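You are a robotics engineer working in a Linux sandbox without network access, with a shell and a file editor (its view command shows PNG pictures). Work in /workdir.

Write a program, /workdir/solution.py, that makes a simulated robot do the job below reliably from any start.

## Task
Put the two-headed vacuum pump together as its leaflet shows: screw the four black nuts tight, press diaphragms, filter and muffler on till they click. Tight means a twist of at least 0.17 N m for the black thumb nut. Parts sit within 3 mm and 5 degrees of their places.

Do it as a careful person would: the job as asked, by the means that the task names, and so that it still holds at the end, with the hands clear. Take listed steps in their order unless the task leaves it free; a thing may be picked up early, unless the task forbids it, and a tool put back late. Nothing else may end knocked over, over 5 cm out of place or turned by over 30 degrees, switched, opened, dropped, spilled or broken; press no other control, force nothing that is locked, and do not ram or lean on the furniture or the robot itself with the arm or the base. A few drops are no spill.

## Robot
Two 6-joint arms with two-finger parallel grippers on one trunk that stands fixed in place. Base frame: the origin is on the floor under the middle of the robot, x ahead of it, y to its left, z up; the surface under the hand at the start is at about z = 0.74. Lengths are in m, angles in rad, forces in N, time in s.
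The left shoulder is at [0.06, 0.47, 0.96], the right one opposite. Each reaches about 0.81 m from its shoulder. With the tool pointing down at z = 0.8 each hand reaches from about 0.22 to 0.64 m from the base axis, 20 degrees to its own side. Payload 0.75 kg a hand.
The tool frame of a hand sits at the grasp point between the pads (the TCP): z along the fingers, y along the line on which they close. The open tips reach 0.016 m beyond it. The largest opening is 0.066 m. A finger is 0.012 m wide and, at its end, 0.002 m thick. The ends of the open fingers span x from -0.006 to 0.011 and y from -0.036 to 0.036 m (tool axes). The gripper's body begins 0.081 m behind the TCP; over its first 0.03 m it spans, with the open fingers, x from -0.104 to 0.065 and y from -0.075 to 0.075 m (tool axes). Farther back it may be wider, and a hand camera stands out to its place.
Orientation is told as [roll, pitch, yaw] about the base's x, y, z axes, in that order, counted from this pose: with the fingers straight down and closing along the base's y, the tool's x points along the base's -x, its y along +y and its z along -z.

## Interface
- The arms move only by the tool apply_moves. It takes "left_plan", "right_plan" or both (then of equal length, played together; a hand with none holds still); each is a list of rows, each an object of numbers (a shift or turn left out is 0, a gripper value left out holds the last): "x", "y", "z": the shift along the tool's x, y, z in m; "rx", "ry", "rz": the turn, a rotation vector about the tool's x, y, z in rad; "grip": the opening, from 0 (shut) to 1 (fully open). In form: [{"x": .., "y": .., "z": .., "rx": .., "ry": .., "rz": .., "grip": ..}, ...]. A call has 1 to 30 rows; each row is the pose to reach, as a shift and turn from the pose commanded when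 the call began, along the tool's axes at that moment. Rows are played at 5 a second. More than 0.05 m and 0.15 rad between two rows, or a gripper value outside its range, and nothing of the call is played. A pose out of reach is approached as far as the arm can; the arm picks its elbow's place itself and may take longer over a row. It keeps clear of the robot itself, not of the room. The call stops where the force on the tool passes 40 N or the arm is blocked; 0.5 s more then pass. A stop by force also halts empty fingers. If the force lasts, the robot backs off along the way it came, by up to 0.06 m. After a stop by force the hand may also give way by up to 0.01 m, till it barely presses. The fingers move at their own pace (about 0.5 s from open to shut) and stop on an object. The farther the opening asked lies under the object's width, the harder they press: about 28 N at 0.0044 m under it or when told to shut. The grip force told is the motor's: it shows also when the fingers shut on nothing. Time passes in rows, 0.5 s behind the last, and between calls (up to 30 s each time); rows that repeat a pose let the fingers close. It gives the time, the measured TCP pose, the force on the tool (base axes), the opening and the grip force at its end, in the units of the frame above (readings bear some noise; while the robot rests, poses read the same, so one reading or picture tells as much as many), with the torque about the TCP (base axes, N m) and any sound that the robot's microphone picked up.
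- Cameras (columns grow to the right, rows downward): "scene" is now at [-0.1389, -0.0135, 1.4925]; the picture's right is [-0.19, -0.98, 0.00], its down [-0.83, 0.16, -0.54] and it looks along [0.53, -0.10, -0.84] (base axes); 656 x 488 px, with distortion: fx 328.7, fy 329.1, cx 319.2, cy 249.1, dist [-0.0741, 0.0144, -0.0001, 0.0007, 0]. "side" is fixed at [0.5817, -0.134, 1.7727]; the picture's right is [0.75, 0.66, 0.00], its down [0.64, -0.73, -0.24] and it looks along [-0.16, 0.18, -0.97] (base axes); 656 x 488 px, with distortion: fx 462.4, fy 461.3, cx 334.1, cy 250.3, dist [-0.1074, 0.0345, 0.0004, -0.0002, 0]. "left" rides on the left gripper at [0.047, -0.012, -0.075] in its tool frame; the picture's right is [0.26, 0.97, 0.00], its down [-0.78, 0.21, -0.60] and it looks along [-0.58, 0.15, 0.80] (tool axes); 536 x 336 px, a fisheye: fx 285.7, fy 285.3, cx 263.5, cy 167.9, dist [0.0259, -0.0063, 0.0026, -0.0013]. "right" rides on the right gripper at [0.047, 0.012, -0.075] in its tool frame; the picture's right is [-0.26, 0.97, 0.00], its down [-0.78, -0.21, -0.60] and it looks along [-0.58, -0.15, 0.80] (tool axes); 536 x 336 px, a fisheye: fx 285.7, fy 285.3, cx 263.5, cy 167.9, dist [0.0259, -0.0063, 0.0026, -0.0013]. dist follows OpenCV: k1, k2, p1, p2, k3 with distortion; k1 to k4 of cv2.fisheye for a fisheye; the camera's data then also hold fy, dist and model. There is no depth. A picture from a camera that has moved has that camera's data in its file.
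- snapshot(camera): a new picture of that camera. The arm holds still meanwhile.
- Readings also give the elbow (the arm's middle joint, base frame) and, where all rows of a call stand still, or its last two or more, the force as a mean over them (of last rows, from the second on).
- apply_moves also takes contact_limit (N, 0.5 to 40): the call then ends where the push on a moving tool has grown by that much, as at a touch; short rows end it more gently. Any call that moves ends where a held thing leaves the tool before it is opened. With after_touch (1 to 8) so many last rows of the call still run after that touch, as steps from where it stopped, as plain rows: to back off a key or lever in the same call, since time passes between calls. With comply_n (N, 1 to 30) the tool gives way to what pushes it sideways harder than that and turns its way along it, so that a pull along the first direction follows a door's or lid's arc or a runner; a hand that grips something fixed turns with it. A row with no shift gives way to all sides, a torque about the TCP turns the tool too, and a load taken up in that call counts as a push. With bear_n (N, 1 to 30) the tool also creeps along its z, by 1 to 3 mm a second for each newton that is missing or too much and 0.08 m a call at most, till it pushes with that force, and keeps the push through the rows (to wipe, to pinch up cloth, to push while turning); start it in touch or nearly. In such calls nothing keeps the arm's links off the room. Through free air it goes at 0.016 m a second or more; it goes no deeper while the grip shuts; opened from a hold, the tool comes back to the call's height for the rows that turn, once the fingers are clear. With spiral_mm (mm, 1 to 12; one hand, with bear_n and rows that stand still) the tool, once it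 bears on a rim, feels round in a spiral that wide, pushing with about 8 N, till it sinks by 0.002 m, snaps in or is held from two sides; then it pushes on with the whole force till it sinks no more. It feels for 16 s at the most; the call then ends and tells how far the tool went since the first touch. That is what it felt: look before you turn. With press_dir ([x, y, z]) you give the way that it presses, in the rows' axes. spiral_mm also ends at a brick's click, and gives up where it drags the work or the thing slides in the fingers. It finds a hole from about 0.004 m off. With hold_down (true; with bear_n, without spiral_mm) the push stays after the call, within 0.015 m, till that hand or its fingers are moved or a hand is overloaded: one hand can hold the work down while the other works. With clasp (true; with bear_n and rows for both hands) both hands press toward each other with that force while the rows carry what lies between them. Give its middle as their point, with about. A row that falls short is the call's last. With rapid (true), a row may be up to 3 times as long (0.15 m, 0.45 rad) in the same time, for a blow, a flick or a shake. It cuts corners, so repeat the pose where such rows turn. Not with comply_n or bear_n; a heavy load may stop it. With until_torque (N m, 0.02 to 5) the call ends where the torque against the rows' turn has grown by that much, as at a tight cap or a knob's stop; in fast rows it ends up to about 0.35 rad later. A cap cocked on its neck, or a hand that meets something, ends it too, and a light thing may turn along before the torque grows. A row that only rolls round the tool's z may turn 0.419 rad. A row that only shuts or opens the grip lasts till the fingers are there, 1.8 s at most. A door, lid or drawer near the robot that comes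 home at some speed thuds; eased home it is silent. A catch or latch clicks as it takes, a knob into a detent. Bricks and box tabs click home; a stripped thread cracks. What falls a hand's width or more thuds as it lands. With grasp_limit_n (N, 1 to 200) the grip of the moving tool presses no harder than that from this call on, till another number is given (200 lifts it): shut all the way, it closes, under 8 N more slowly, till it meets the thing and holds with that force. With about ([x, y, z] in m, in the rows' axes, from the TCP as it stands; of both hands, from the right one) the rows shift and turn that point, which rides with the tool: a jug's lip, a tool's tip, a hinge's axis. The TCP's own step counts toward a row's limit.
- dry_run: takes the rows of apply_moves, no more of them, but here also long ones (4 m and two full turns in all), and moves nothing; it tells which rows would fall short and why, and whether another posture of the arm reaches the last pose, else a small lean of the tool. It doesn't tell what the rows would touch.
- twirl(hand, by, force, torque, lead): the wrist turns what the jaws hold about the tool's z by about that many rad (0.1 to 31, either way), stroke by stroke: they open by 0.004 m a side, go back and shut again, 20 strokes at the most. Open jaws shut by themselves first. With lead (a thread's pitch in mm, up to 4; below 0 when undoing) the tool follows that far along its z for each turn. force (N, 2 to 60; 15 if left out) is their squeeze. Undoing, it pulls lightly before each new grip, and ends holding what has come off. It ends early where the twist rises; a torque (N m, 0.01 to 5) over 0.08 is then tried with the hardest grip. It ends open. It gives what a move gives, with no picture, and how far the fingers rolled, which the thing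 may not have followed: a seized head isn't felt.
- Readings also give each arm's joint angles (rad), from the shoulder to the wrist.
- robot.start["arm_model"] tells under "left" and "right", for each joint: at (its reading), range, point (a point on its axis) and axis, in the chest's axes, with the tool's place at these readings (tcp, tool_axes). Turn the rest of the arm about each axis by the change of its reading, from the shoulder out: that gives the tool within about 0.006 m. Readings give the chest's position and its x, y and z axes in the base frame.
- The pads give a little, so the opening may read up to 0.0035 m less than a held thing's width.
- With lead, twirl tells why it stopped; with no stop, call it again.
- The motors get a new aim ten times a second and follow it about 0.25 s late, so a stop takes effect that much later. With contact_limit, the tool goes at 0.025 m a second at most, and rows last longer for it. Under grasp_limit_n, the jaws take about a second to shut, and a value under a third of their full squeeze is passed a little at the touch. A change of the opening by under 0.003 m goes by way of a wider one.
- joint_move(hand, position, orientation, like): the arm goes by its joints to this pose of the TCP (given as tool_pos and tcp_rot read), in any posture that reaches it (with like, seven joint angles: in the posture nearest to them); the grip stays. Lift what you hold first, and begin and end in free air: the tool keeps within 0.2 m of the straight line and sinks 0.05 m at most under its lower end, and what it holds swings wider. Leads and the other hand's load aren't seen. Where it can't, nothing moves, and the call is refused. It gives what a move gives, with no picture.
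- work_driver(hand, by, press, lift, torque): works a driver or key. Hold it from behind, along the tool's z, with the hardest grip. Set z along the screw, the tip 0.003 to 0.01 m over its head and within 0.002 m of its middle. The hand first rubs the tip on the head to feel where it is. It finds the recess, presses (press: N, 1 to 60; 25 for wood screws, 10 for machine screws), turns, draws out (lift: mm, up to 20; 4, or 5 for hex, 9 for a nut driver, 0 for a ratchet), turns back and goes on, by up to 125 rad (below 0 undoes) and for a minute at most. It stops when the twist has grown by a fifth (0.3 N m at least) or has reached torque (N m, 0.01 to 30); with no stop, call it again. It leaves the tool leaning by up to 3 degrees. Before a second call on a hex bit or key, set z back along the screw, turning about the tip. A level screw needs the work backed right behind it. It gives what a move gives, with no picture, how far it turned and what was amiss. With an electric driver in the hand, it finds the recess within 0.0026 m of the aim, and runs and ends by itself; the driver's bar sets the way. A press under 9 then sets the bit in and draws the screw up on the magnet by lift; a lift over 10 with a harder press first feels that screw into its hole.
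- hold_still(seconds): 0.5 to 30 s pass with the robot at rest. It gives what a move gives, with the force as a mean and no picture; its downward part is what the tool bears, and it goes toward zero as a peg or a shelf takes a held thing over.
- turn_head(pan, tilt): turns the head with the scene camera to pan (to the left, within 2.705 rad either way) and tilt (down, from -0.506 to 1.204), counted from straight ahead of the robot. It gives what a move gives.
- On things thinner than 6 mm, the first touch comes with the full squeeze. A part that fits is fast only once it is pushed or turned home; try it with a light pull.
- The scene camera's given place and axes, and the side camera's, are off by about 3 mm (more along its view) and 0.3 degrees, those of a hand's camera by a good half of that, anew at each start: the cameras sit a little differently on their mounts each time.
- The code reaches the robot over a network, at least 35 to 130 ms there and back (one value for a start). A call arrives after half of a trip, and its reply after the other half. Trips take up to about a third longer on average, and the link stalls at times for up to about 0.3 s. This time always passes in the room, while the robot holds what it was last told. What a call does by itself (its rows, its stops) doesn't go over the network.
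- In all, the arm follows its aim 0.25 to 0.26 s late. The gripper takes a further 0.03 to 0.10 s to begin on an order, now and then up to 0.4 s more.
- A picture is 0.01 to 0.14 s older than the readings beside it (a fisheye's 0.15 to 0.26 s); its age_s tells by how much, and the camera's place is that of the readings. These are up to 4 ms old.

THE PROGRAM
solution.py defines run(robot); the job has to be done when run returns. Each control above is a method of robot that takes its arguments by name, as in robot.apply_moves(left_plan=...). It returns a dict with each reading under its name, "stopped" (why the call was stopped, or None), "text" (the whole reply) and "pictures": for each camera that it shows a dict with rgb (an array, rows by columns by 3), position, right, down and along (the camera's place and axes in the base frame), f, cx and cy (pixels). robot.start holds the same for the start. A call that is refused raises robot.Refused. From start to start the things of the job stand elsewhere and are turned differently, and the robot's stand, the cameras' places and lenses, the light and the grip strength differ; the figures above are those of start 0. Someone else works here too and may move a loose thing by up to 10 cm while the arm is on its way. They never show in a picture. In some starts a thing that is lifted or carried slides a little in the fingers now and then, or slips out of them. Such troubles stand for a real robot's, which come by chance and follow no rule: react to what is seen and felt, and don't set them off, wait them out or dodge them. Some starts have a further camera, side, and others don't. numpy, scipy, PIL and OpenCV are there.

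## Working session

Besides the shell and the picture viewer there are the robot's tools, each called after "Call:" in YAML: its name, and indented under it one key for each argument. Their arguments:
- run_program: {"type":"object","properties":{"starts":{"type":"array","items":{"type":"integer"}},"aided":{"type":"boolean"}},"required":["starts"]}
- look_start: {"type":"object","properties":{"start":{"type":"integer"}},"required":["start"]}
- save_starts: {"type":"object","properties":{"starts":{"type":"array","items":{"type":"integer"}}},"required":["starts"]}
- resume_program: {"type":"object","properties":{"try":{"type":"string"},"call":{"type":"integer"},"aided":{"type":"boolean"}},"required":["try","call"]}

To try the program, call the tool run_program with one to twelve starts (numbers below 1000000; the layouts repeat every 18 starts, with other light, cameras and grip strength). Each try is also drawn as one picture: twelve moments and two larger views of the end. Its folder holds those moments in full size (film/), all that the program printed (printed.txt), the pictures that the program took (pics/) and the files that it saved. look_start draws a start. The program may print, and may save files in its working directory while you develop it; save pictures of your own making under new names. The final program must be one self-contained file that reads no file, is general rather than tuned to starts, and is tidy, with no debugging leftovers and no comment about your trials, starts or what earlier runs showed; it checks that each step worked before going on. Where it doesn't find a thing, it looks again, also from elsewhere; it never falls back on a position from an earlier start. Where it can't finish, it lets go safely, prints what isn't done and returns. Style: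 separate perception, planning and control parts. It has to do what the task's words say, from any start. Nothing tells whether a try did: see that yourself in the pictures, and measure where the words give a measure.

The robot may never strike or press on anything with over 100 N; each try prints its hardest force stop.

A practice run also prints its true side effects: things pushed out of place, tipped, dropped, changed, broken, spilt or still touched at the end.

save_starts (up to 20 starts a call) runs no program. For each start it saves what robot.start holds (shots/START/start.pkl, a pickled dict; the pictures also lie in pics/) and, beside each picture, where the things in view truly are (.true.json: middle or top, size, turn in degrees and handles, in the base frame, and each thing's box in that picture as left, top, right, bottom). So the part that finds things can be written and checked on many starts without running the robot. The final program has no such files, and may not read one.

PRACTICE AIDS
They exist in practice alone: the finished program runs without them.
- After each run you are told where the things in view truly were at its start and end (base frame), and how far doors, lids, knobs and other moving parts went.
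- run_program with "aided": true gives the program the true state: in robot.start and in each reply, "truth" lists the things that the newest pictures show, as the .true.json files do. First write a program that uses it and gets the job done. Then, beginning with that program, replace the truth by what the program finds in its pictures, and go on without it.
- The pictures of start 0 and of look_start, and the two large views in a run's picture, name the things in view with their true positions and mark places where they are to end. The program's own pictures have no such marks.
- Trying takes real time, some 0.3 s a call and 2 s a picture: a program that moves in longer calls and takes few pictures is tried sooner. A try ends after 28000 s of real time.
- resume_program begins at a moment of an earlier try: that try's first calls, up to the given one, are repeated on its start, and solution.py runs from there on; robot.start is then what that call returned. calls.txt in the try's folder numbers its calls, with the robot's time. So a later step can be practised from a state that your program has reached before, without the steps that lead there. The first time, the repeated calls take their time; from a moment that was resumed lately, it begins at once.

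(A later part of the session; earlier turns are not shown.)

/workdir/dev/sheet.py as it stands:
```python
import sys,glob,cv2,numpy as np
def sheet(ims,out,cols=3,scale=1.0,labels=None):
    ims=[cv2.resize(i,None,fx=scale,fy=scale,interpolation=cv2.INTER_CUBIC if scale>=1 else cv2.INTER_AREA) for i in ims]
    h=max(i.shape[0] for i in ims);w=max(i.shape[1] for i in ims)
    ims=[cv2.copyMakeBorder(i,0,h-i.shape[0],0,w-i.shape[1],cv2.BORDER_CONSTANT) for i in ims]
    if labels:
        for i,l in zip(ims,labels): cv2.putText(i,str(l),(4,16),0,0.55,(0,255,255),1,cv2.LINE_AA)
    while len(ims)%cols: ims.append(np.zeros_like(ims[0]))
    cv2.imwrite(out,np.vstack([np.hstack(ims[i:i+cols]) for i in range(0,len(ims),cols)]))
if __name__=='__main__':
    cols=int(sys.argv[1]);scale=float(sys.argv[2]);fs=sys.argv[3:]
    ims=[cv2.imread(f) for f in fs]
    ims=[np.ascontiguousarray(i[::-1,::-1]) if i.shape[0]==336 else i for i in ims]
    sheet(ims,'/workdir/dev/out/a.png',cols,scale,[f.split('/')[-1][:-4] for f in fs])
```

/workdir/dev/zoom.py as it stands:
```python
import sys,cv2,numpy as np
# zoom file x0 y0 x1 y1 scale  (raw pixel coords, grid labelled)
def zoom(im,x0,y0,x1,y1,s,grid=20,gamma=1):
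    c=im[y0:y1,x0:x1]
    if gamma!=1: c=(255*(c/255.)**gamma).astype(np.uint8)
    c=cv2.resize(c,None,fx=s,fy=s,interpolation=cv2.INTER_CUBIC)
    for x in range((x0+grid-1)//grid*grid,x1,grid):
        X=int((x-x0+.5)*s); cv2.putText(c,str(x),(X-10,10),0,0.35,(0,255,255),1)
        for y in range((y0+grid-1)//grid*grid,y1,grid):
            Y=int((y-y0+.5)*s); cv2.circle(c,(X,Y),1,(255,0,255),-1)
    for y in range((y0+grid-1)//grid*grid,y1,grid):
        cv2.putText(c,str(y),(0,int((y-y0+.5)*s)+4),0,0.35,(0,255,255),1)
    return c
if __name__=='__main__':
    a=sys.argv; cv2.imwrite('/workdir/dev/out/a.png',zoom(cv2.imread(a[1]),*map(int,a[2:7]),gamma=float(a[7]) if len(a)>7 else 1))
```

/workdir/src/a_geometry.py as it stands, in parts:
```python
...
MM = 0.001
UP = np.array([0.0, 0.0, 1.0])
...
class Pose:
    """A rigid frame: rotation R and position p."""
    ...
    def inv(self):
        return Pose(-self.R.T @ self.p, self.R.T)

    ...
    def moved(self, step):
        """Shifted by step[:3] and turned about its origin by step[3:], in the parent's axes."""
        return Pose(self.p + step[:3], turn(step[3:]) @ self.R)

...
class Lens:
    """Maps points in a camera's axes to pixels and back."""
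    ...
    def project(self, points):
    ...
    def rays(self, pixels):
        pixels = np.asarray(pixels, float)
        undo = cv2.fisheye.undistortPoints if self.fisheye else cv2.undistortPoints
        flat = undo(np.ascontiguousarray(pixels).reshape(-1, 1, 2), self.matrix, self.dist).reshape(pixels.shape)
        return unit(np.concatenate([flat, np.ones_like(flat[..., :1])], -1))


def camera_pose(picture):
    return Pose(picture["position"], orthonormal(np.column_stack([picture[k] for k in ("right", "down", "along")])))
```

View /workdir/dev/out/a.png

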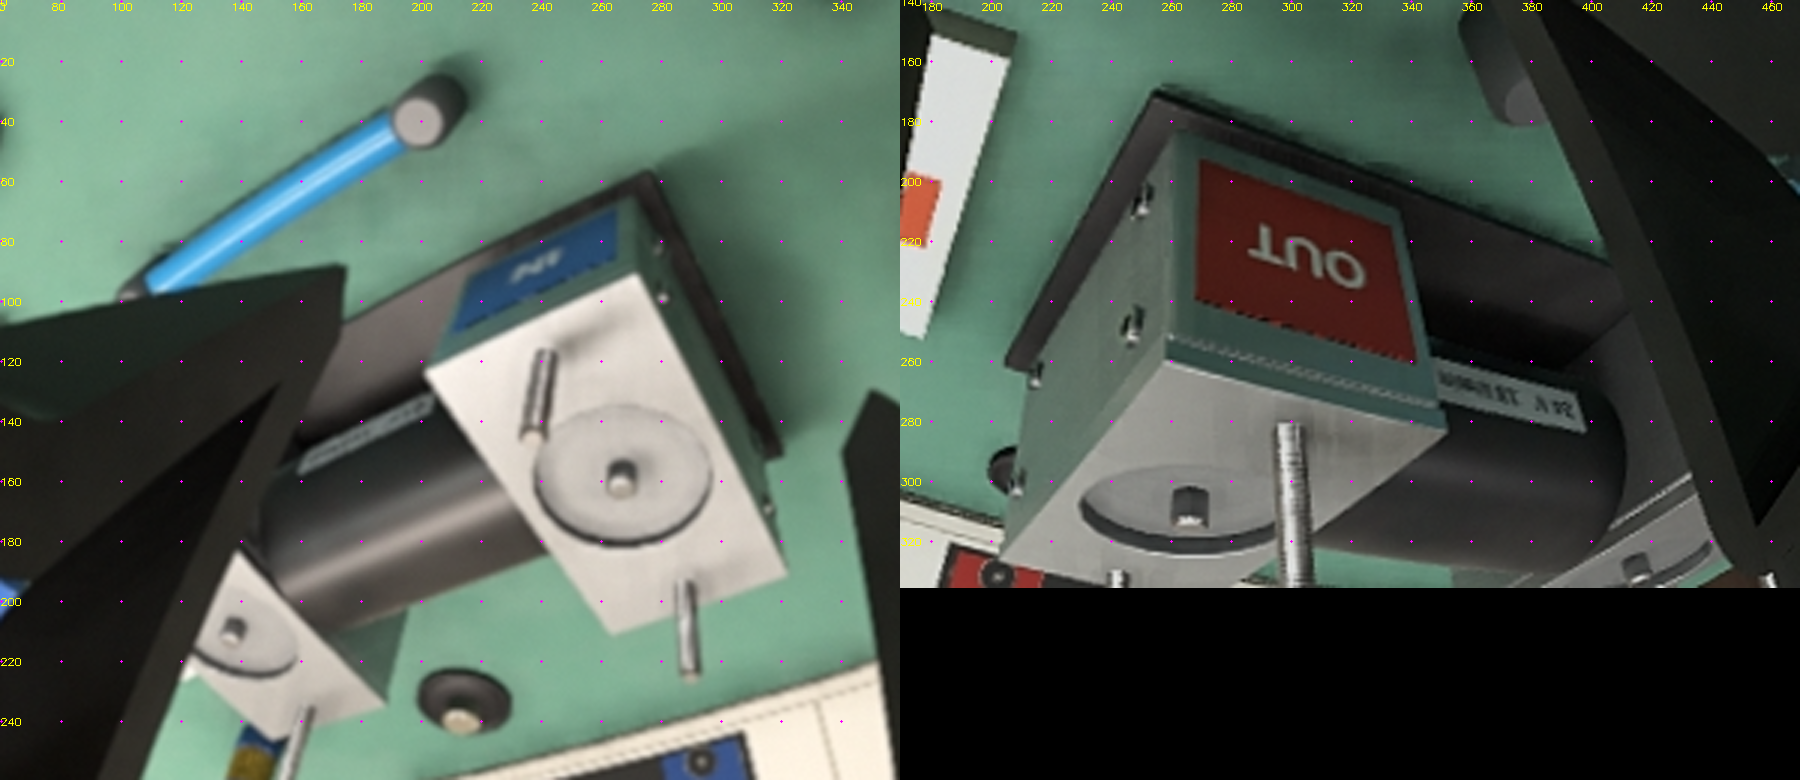

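```bash
cd /workdir; cat > src/b_shapes.py <<'EOF'

# ======================================================================
# Shapes: the parts as boxes and cylinders
# ======================================================================

PAINT = {name: np.array(rgb, float) for name, rgb in dict(
    mat=(112, 162, 134), white=(240, 235, 225), red=(195, 55, 50), blue=(62, 98, 195), black=(58, 56, 56),
    metal=(175, 172, 170), brass=(165, 130, 50), sky=(70, 165, 235), orange=(220, 90, 60), hole=(28, 28, 28),
    grey=(100, 100, 102), steel=(150, 148, 146)).items()}
METAL_SIDE = np.array([80.0, 108.0, 98.0])
SIDE_SHADE = 0.6
THIN = 0.2


class Solid:
    """A box, or a cylinder along one axis. Sizes are given in mm. Marks are very thin solids."""

    def __init__(self, low, high, paint, axis=None, edges=True):
        low, high = np.array(low, float) * MM, np.array(high, float) * MM
        self.centre, self.half = (low + high) / 2, (high - low) / 2
        self.paint, self.axis, self.edges = paint, axis, edges
        self.order = [0, 1, 2] if axis is None else [(axis + 1) % 3, (axis + 2) % 3, axis]

    def at(self, offset):
        low, high = (self.centre - self.half + offset) / MM, (self.centre + self.half + offset) / MM
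        return Solid(low, high, self.paint, self.axis, self.edges)

    def outline(self, eye, spacing):
        """Points on the edges that may show from eye, and their tangents."""
        h = self.half[self.order]
        flat = h < THIN * MM

        def along(length):
            n = int(np.clip(length / spacing, 3, 60))
            return (np.arange(n) + 0.5) / n

        points, tangents = [], []
        if self.axis is None:
            for a in np.flatnonzero(~flat):
                b, c = (a + 1) % 3, (a + 2) % 3
                for sb in ((0,) if flat[b] else (-1, 1)):
                    for sc in ((0,) if flat[c] else (-1, 1)):
                        s = along(2 * h[a])
                        line = np.zeros((len(s), 3))
                        line[:, a], line[:, b], line[:, c] = (2 * s - 1) * h[a], sb * h[b], sc * h[c]
                        points.append(line)
                        tangents.append(np.tile(np.eye(3)[a], (len(s), 1)))
        else:
            a = 2 * np.pi * along(max(2 * np.pi * h[0], 10 * spacing))
            for end in ((0,) if flat[2] else (-1, 1)):
                points.append(np.column_stack([h[0] * np.cos(a), h[0] * np.sin(a), 0 * a + end * h[2]]))
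                tangents.append(np.column_stack([-np.sin(a), np.cos(a), 0 * a]))
            e = (eye - self.centre)[self.order]
            if not flat[2] and np.hypot(e[0], e[1]) > h[0] * 1.01:
                s = along(2 * h[2])
                for side in (-1, 1):
                    a = np.arctan2(e[1], e[0]) + side * np.arccos(h[0] / np.hypot(e[0], e[1]))
                    points.append(np.column_stack([0 * s + h[0] * np.cos(a), 0 * s + h[0] * np.sin(a),
                                                   (2 * s - 1) * h[2]]))
                    tangents.append(np.tile(UP, (len(s), 1)))
        back = np.argsort(self.order)
        return np.vstack(points)[:, back] + self.centre, np.vstack(tangents)[:, back]

    def pierce(self, eye, rays):
        """Where the rays enter and leave, and the axis of the face they enter (3 for a curved one)."""
        o, h = (eye - self.centre)[self.order], self.half[self.order]
        d = rays[:, self.order]
        d = np.where(np.abs(d) < 1e-9, 1e-9, d)
        mid, span = -o / d, h / np.abs(d)
        enter, leave = mid - span, mid + span
        if self.axis is None:
            return enter.max(1), leave.min(1), enter.argmax(1)
        a = d[:, 0] ** 2 + d[:, 1] ** 2
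        b = (d[:, 0] * o[0] + d[:, 1] * o[1]) / a
        square = b * b - (o[0] ** 2 + o[1] ** 2 - h[0] ** 2) / a
        root = np.sqrt(np.maximum(square, 0))
        out = np.where(square > 0, np.minimum(root - b, leave[:, 2]), -np.inf)
        return np.maximum(-b - root, enter[:, 2]), out, np.where(enter[:, 2] > -b - root, self.axis, 3)

    def distance(self, points):
        """The signed distance of points from the surface."""
        h = self.half[self.order]
        d = (points - self.centre)[..., self.order]
        if self.axis is None:
            d = np.abs(d) - h
        else:
            d = np.stack([np.hypot(d[..., 0], d[..., 1]) - h[0], np.abs(d[..., 2]) - h[2]], -1)
        return np.linalg.norm(np.maximum(d, 0), axis=-1) + np.minimum(d.max(-1), 0)

    def colours(self):
        """The colour expected on the faces across x, y and z, and on a curved one."""
        top = PAINT[self.paint]
        side = METAL_SIDE if self.paint == "metal" else top * SIDE_SHADE
        return np.array([side, side, top, top * 0.85 if self.axis != 2 or self.paint == "steel" else side])


def box(x, y, z, paint, edges=True):
    return Solid((x[0], y[0], z[0]), (x[1], y[1], z[1]), paint, None, edges)


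def post(x, y, radius, z, paint, edges=True):
    return Solid((x - radius, y - radius, z[0]), (x + radius, y + radius, z[1]), paint, 2, edges)


def disc(x, y, radius, z, paint):
    return post(x, y, radius, (z, z + THIN / 2), paint)


def roller(y, z, radius, paint):
    return Solid((-radius, y[0], z - radius), (radius, y[1], z + radius), paint, 1)


class Shape:
    """A rigid set of solids. Its origin is the middle of its underside."""

    def __init__(self, solids):
        self.solids = list(solids)
        self.low = np.min([s.centre - s.half for s in self.solids], 0)
        self.high = np.max([s.centre + s.half for s in self.solids], 0)
        self.middle = (self.low + self.high) / 2
        self.radius = np.linalg.norm(self.high - self.low) / 2
        self.colours = np.array([s.colours() for s in self.solids])

    def with_part(self, shape, offset):
        return Shape(self.solids + [s.at(offset) for s in shape.solids])

    def outline(self, eye, spacing):
        pieces = [s.outline(eye, spacing) for s in self.solids if s.edges]
        return np.vstack([p for p, _ in pieces]), np.vstack([t for _, t in pieces])

    def cast(self, eye, rays, chord=0.0):
        """For each unit ray: the distance to the first hit (inf for none), the solid and the face."""
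        depth, which, face = np.full(len(rays), np.inf), np.full(len(rays), -1), np.zeros(len(rays), int)
        for i, solid in enumerate(self.solids):
            enter, leave, side = solid.pierce(eye, rays)
            hit = (leave - enter > chord) & (enter > 0) & (enter < depth)
            depth[hit], which[hit], face[hit] = enter[hit], i, side[hit]
        return depth, which, face

    def distance(self, points):
        return np.min([s.distance(points) for s in self.solids if s.half.min() > THIN * MM], 0)

EOF
cat > dev/models.py <<'EOF'
P=dict(by=73.,bh=66.,bw=28.,bl=50.,base=4.,basex=54.,basey=105.,sx=39.,sr=3.,sh=100.,rr=23.,mr=27.,mz=36.,lw=22.,l0=14.,l1=54.,pinr=4.,pinh=68.,
 pw=28.,pl=50.,ph=10.,hx=39.,hr=3.8,cr=9.,oy0=14.,oy1=22.,ox=13.,
 hw=28.,hl=50.,hh=12.,hhx=39.,hhr=3.8,ny=14.,nr=4.5,nh=25.,hexr=8.,hexh=16.,ty=-19.,tr=3.5,th=20.,
 nutr=12.,nuth=15.,nuthole=3.2,
 dr=22.,dh=4.,kr=7.,kh=14.,d2r=11.,d2h=7.,
 py=54.,pr=8.3,pH=26.,tubr=5.5,tubz=18.,
 fr=12.,fh=40.,fb=10.,fbr=10.5,ft=36.,fmr=11.,
 mufr=10.5,mufh=31.)
def make(P):
    globals().update(P)
    S={}
    s=[box((-basex,basex),(-basey,basey),(0,base),'black'),roller((-by+bw,by-bw),mz,mr,'black')]
    for sg,c in((1,'blue'),(-1,'red')):
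        y=sg*by
        s+=[box((-bl,bl),(y-bw,y+bw),(base,bh),'metal'),disc(0,y,rr,bh,'steel'),box((-bl-.1,-bl),(y-lw,y+lw),(l0,l1),c),disc(0,y,pinr,pinh,'steel')]
        s+=[post(x,y,sr,(bh,sh),'steel') for x in(-sx,sx)]
    S['drive']=Shape(s)
    S['plate']=Shape([box((-pl,pl),(-pw,pw),(0,ph),'white'),disc(0,0,cr,ph,'hole')]+[disc(x,0,hr,ph,'hole') for x in(-hx,hx)]+[box((-ox,ox),y,(ph,ph+.1),'orange') for y in((oy0,oy1),(-oy1,-oy0))])
    for c,sg in(('blue',1),('red',-1)):
        S[c]=Shape([box((-hl,hl),(-hw,hw),(0,hh),c)]+[disc(x,0,hhr,hh,'hole') for x in(-hhx,hhx)]+[post(0,sg*ny,hexr,(hh,hexh),'brass'),post(0,sg*ny,nr,(hexh,nh),'brass'),post(0,sg*ty,tr,(hh,th),'steel')])
    S['nut']=Shape([post(0,0,nutr,(0,nuth),'black'),disc(0,0,nuthole,nuth,'hole')])
    S['diaphragm']=Shape([post(0,0,dr,(0,dh),'black'),post(0,0,d2r,(dh,d2h),'black',False),post(0,0,kr,(d2h,kh),'metal')])
    S['pipe']=Shape([post(0,y,pr,(0,pH),'grey') for y in(-py,py)]+[roller((-py,py),tubz,tubr,'sky')])
    S['filter']=Shape([post(0,0,fbr,(0,fb),'blue'),post(0,0,fmr,(fb,ft),'brass'),post(0,0,fr,(ft,fh),'blue')])
    S['muffler']=Shape([post(0,0,mufr,(0,mufh),'red')])
    return S
EOF
cat > dev/pnp0.py <<'EOF'
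exec(open('/workdir/src/a_geometry.py').read())
import pickle
from scipy.optimize import least_squares
np.set_printoptions(precision=4,suppress=True,linewidth=170)
def pics(run): return [e for e in pickle.load(open(f'/workdir/runs/{run}/log.pkl','rb')) if 'pic' in e]
e=pics('005_start0')[11]; pic=e['pic']; L=Lens(pic); C=camera_pose(pic); print(C.p)
def f(x):
    by,bh,sx,sh,bw=x[6:]
    X=np.array([[-50,by+bw,bh],[-50,by-bw,bh],[50,by-bw,bh],[50,by+bw,bh],[-54,105,0],[54,105,0],[-sx,by,bh],[sx,by,bh],[-sx,by,100],[sx,by,100],[50,-by+bw,bh],[50,-by-bw,bh],[sx,-by,bh]])*MM+[0.54,-0.0245,0.74]
    U=np.array([[272,90.5],[201,123.5],[264,211],[322.5,191],[276,56.5],[318,150],[241.5,117.5],[288,194],[237.5,145],[290,225],[188.5,235],[151,246.5],[162,236]])
    return (L.project(C.moved(x[:6]).inv(X))-U).ravel()
r=least_squares(f,[0,0,0,0,0,0,73,66,39,100,28],x_scale=[1e-3]*3+[1e-2]*3+[1]*5);print(r.x,r.fun.round(1))
EOF
python3 dev/pnp0.py
```

```text
[0.4285 0.1044 0.9787]
[-0.0049 -0.0003  0.0062 -0.0176 -0.0034  0.0337 70.9453 64.7711 40.5487 81.467  28.1776] [-0.1  0.   0.8 -0.1 -0.7 -0.  -0.3 -0.3 -0.9  0.   1.5 -0.4  0.3  0.5 -0.2  0.1 -0.1 -0.1  0.   0.1 -0.   0.  -1.   0.1  0.6 -0. ]
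```

```bash
cd /workdir; python3 - <<'EOF'
import sys; sys.path.insert(0,'/workdir/dev')
from zoom import *
from sheet import sheet
ims=[zoom(cv2.imread(f'/workdir/runs/005_start0/pics/{n}_left.png'),140,30,330,220,3,gamma=0.55) for n in('011','006','014')]
sheet(ims,'/workdir/dev/out/a.png',3)
EOF
```

```text
(no output)
```

View /workdir/dev/out/a.png

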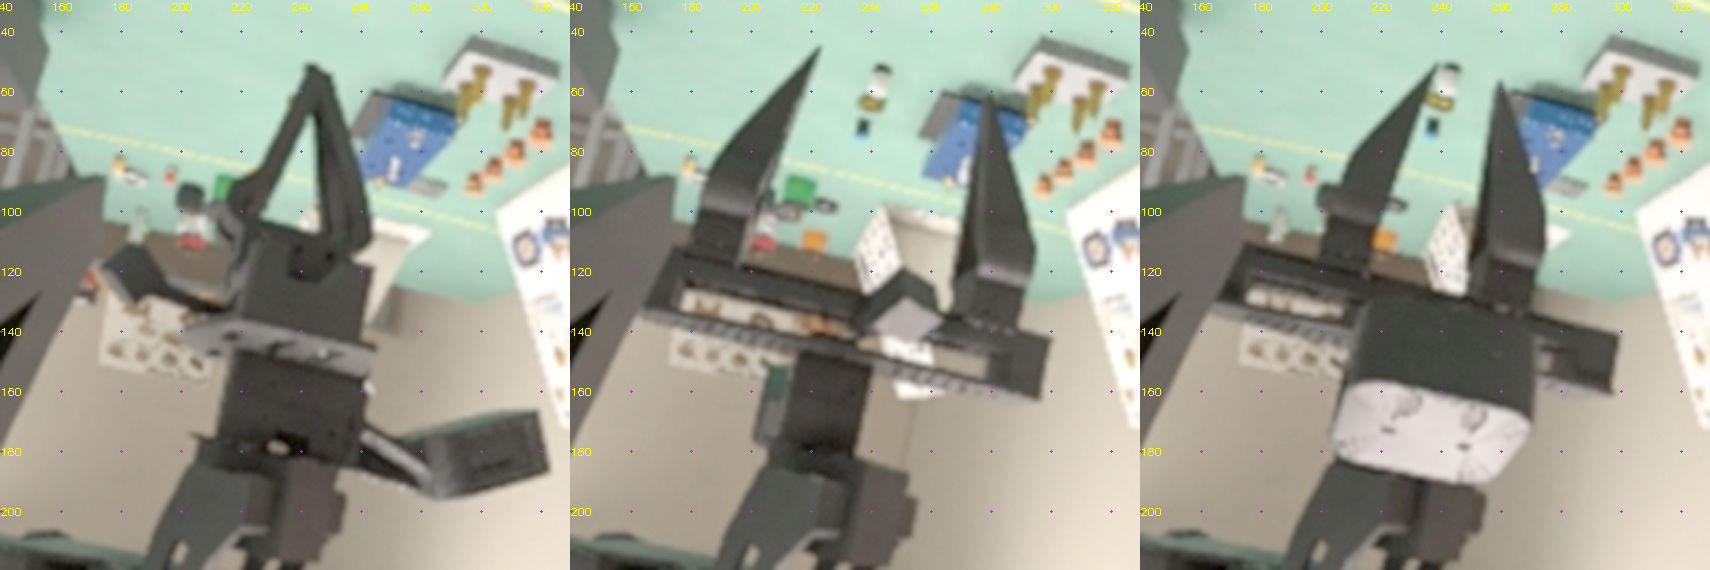

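```bash
cd /workdir; cat > dev/base.py <<'EOF'
import glob,pickle,sys,json,time
sys.path.insert(0,'/workdir/dev')
for _f in sorted(glob.glob('/workdir/src/*.py')): exec(compile(open(_f).read(),_f,'exec'))
from sheet import sheet
from zoom import zoom
np.set_printoptions(precision=4,suppress=True,linewidth=170)
def pics(run): return [e for e in pickle.load(open(glob.glob(f'/workdir/runs/{run}*/log.pkl')[0],'rb')) if 'pic' in e]
EOF
cat > dev/fing.py <<'EOF'
from base import *
from scipy.optimize import minimize
E=pics('004')
M={}
for e in E:
    m=Pose(e['mp'],e['mR']).inv@camera_pose(e['pic']); M[e['h']]=m
for h in M: print(h,M[h].p,M[h].R.T)
# blade vertices (x,y,z mm) ; y outward from pad face
V=np.array([[6,0,16],[-6,0,16],[6,2,16],[-6,2,16],[-20,0,-50],[25,0,-35],[25,22,-35],[-20,22,-45],[-20,0,-75],[-20,22,-75]],float)
W=np.array([[25,0,-33],[25,22,-33],[31,0,-42],[31,22,-42],[25,0,-65],[25,22,-65],[-20,0,-75],[-20,22,-75],[0,0,-35],[0,22,-35]],float)
from scipy.spatial import ConvexHull
def mask(L,mt,w,V,W):
    im=np.zeros((336,536),np.uint8)
    for sg in(1,-1):
        for X in (V,W):
            i,j=np.triu_indices(len(X),1); t=np.linspace(0,1,5)[:,None,None]
            P=(X[i]*t+X[j]*(1-t)).reshape(-1,3)*MM; P[:,1]=sg*(P[:,1]+w/2)
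            U=L.project(mt.inv(P)); cv2.fillConvexPoly(im,cv2.convexHull(np.round(U*8).astype(np.int32)),255,cv2.LINE_AA,3)
    return im
D=[]
for e in E[:5]+E[5:]:
    g=e['pic']['rgb'].astype(float); d=(g.max(2)<(75 if e['h']=='left' else 62))
    d=cv2.morphologyEx(d.astype(np.uint8),cv2.MORPH_OPEN,np.ones((3,3)))
    n,l,st,_=cv2.connectedComponentsWithStats(d); d=np.isin(l,[i for i in range(1,n) if st[i,4]>5000])
    D.append(d)
def cost(x):
    V=x[:30].reshape(-1,3);W=x[30:60].reshape(-1,3);c=0
    for e,d in zip(E[:5],D):
        mt=M[e['h']].moved(np.r_[x[60:63]*MM,0,0,0])
        m=mask(Lens(e['pic']),mt,e['w'],V,W)/255.
        c+=(d*(1-m)).sum()*2+((~d)*m).sum()*0.5
    return c+3*((x-x0)**2).sum()+20*(x[60:]**2).sum()
x0=np.r_[V.ravel(),W.ravel(),0,0,0];x=x0.copy();c=cost(x);print(c)
for st in(4,4,2,2,2,1,1,1,.5,.5):
    for i in range(len(x)):
        for s in(st,-st):
            y=x.copy();y[i]+=s;k=cost(y)
            if k<c: x,c=y,k;break
    print(c,end=' ')
V=x[:30].reshape(-1,3);W=x[30:60].reshape(-1,3);print(V.tolist(),W.tolist(),x[60:])
ims=[]
for e,d in zip(E,D):
    m=mask(Lens(e['pic']),M[e['h']].moved(np.r_[x[60:63]*MM*(e['h']=='left'),0,0,0]),e['w'],V,W); im=e['pic']['rgb'][:,:,::-1].copy()
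    cv2.drawContours(im,cv2.findContours((m>128).astype(np.uint8),cv2.RETR_LIST,cv2.CHAIN_APPROX_NONE)[0],-1,(0,255,0),1); ims.append(im)
sheet([ims[i] for i in(0,2,4,5,7,9)],'out/a.png',3)
EOF
cd dev; time python3 fing.py
```

```text
left [ 0.0467 -0.0125 -0.0753] [[ 0.2562  0.9666 -0.0006]
 [-0.7757  0.2052 -0.5968]
 [-0.5768  0.1533  0.8024]]
right [ 0.0473  0.012  -0.0747] [[-0.2554  0.9668 -0.0011]
 [-0.7756 -0.2055 -0.5968]
 [-0.5773 -0.1515  0.8024]]
60913.4137254902
39335.7294117647 29554.084313725492 26824.11764705882 25360.92549019608 25335.89019607843 24847.890196078435 24782.656862745098 24765.613725490195 23793.644117647054 22598.38529411765 [[6.0, 1.5, 16.0], [-1.0, 2.0, 24.5], [5.5, 2.0, 16.0], [-6.5, 2.0, 19.0], [-18.5, 3.0, -44.5], [22.5, 2.5, -35.0], [20.5, 23.5, -43.5], [-20.0, 22.0, -45.0], [-21.0, 7.0, -74.0], [-20.0, 22.0, -75.0]] [[19.0, 3.0, -36.0], [19.0, 22.0, -37.0], [24.0, 3.0, -43.0], [23.0, 29.0, -43.0], [25.0, 3.5, -65.0], [21.5, 22.0, -71.5], [-20.0, 5.0, -74.5], [-20.0, 22.0, -75.0], [0.5, 3.0, -35.0], [0.0, 22.0, -35.0]] [0.  0.5 0. ]
real	0m16.545s
user	0m16.325s
sys	0m0.380s
```

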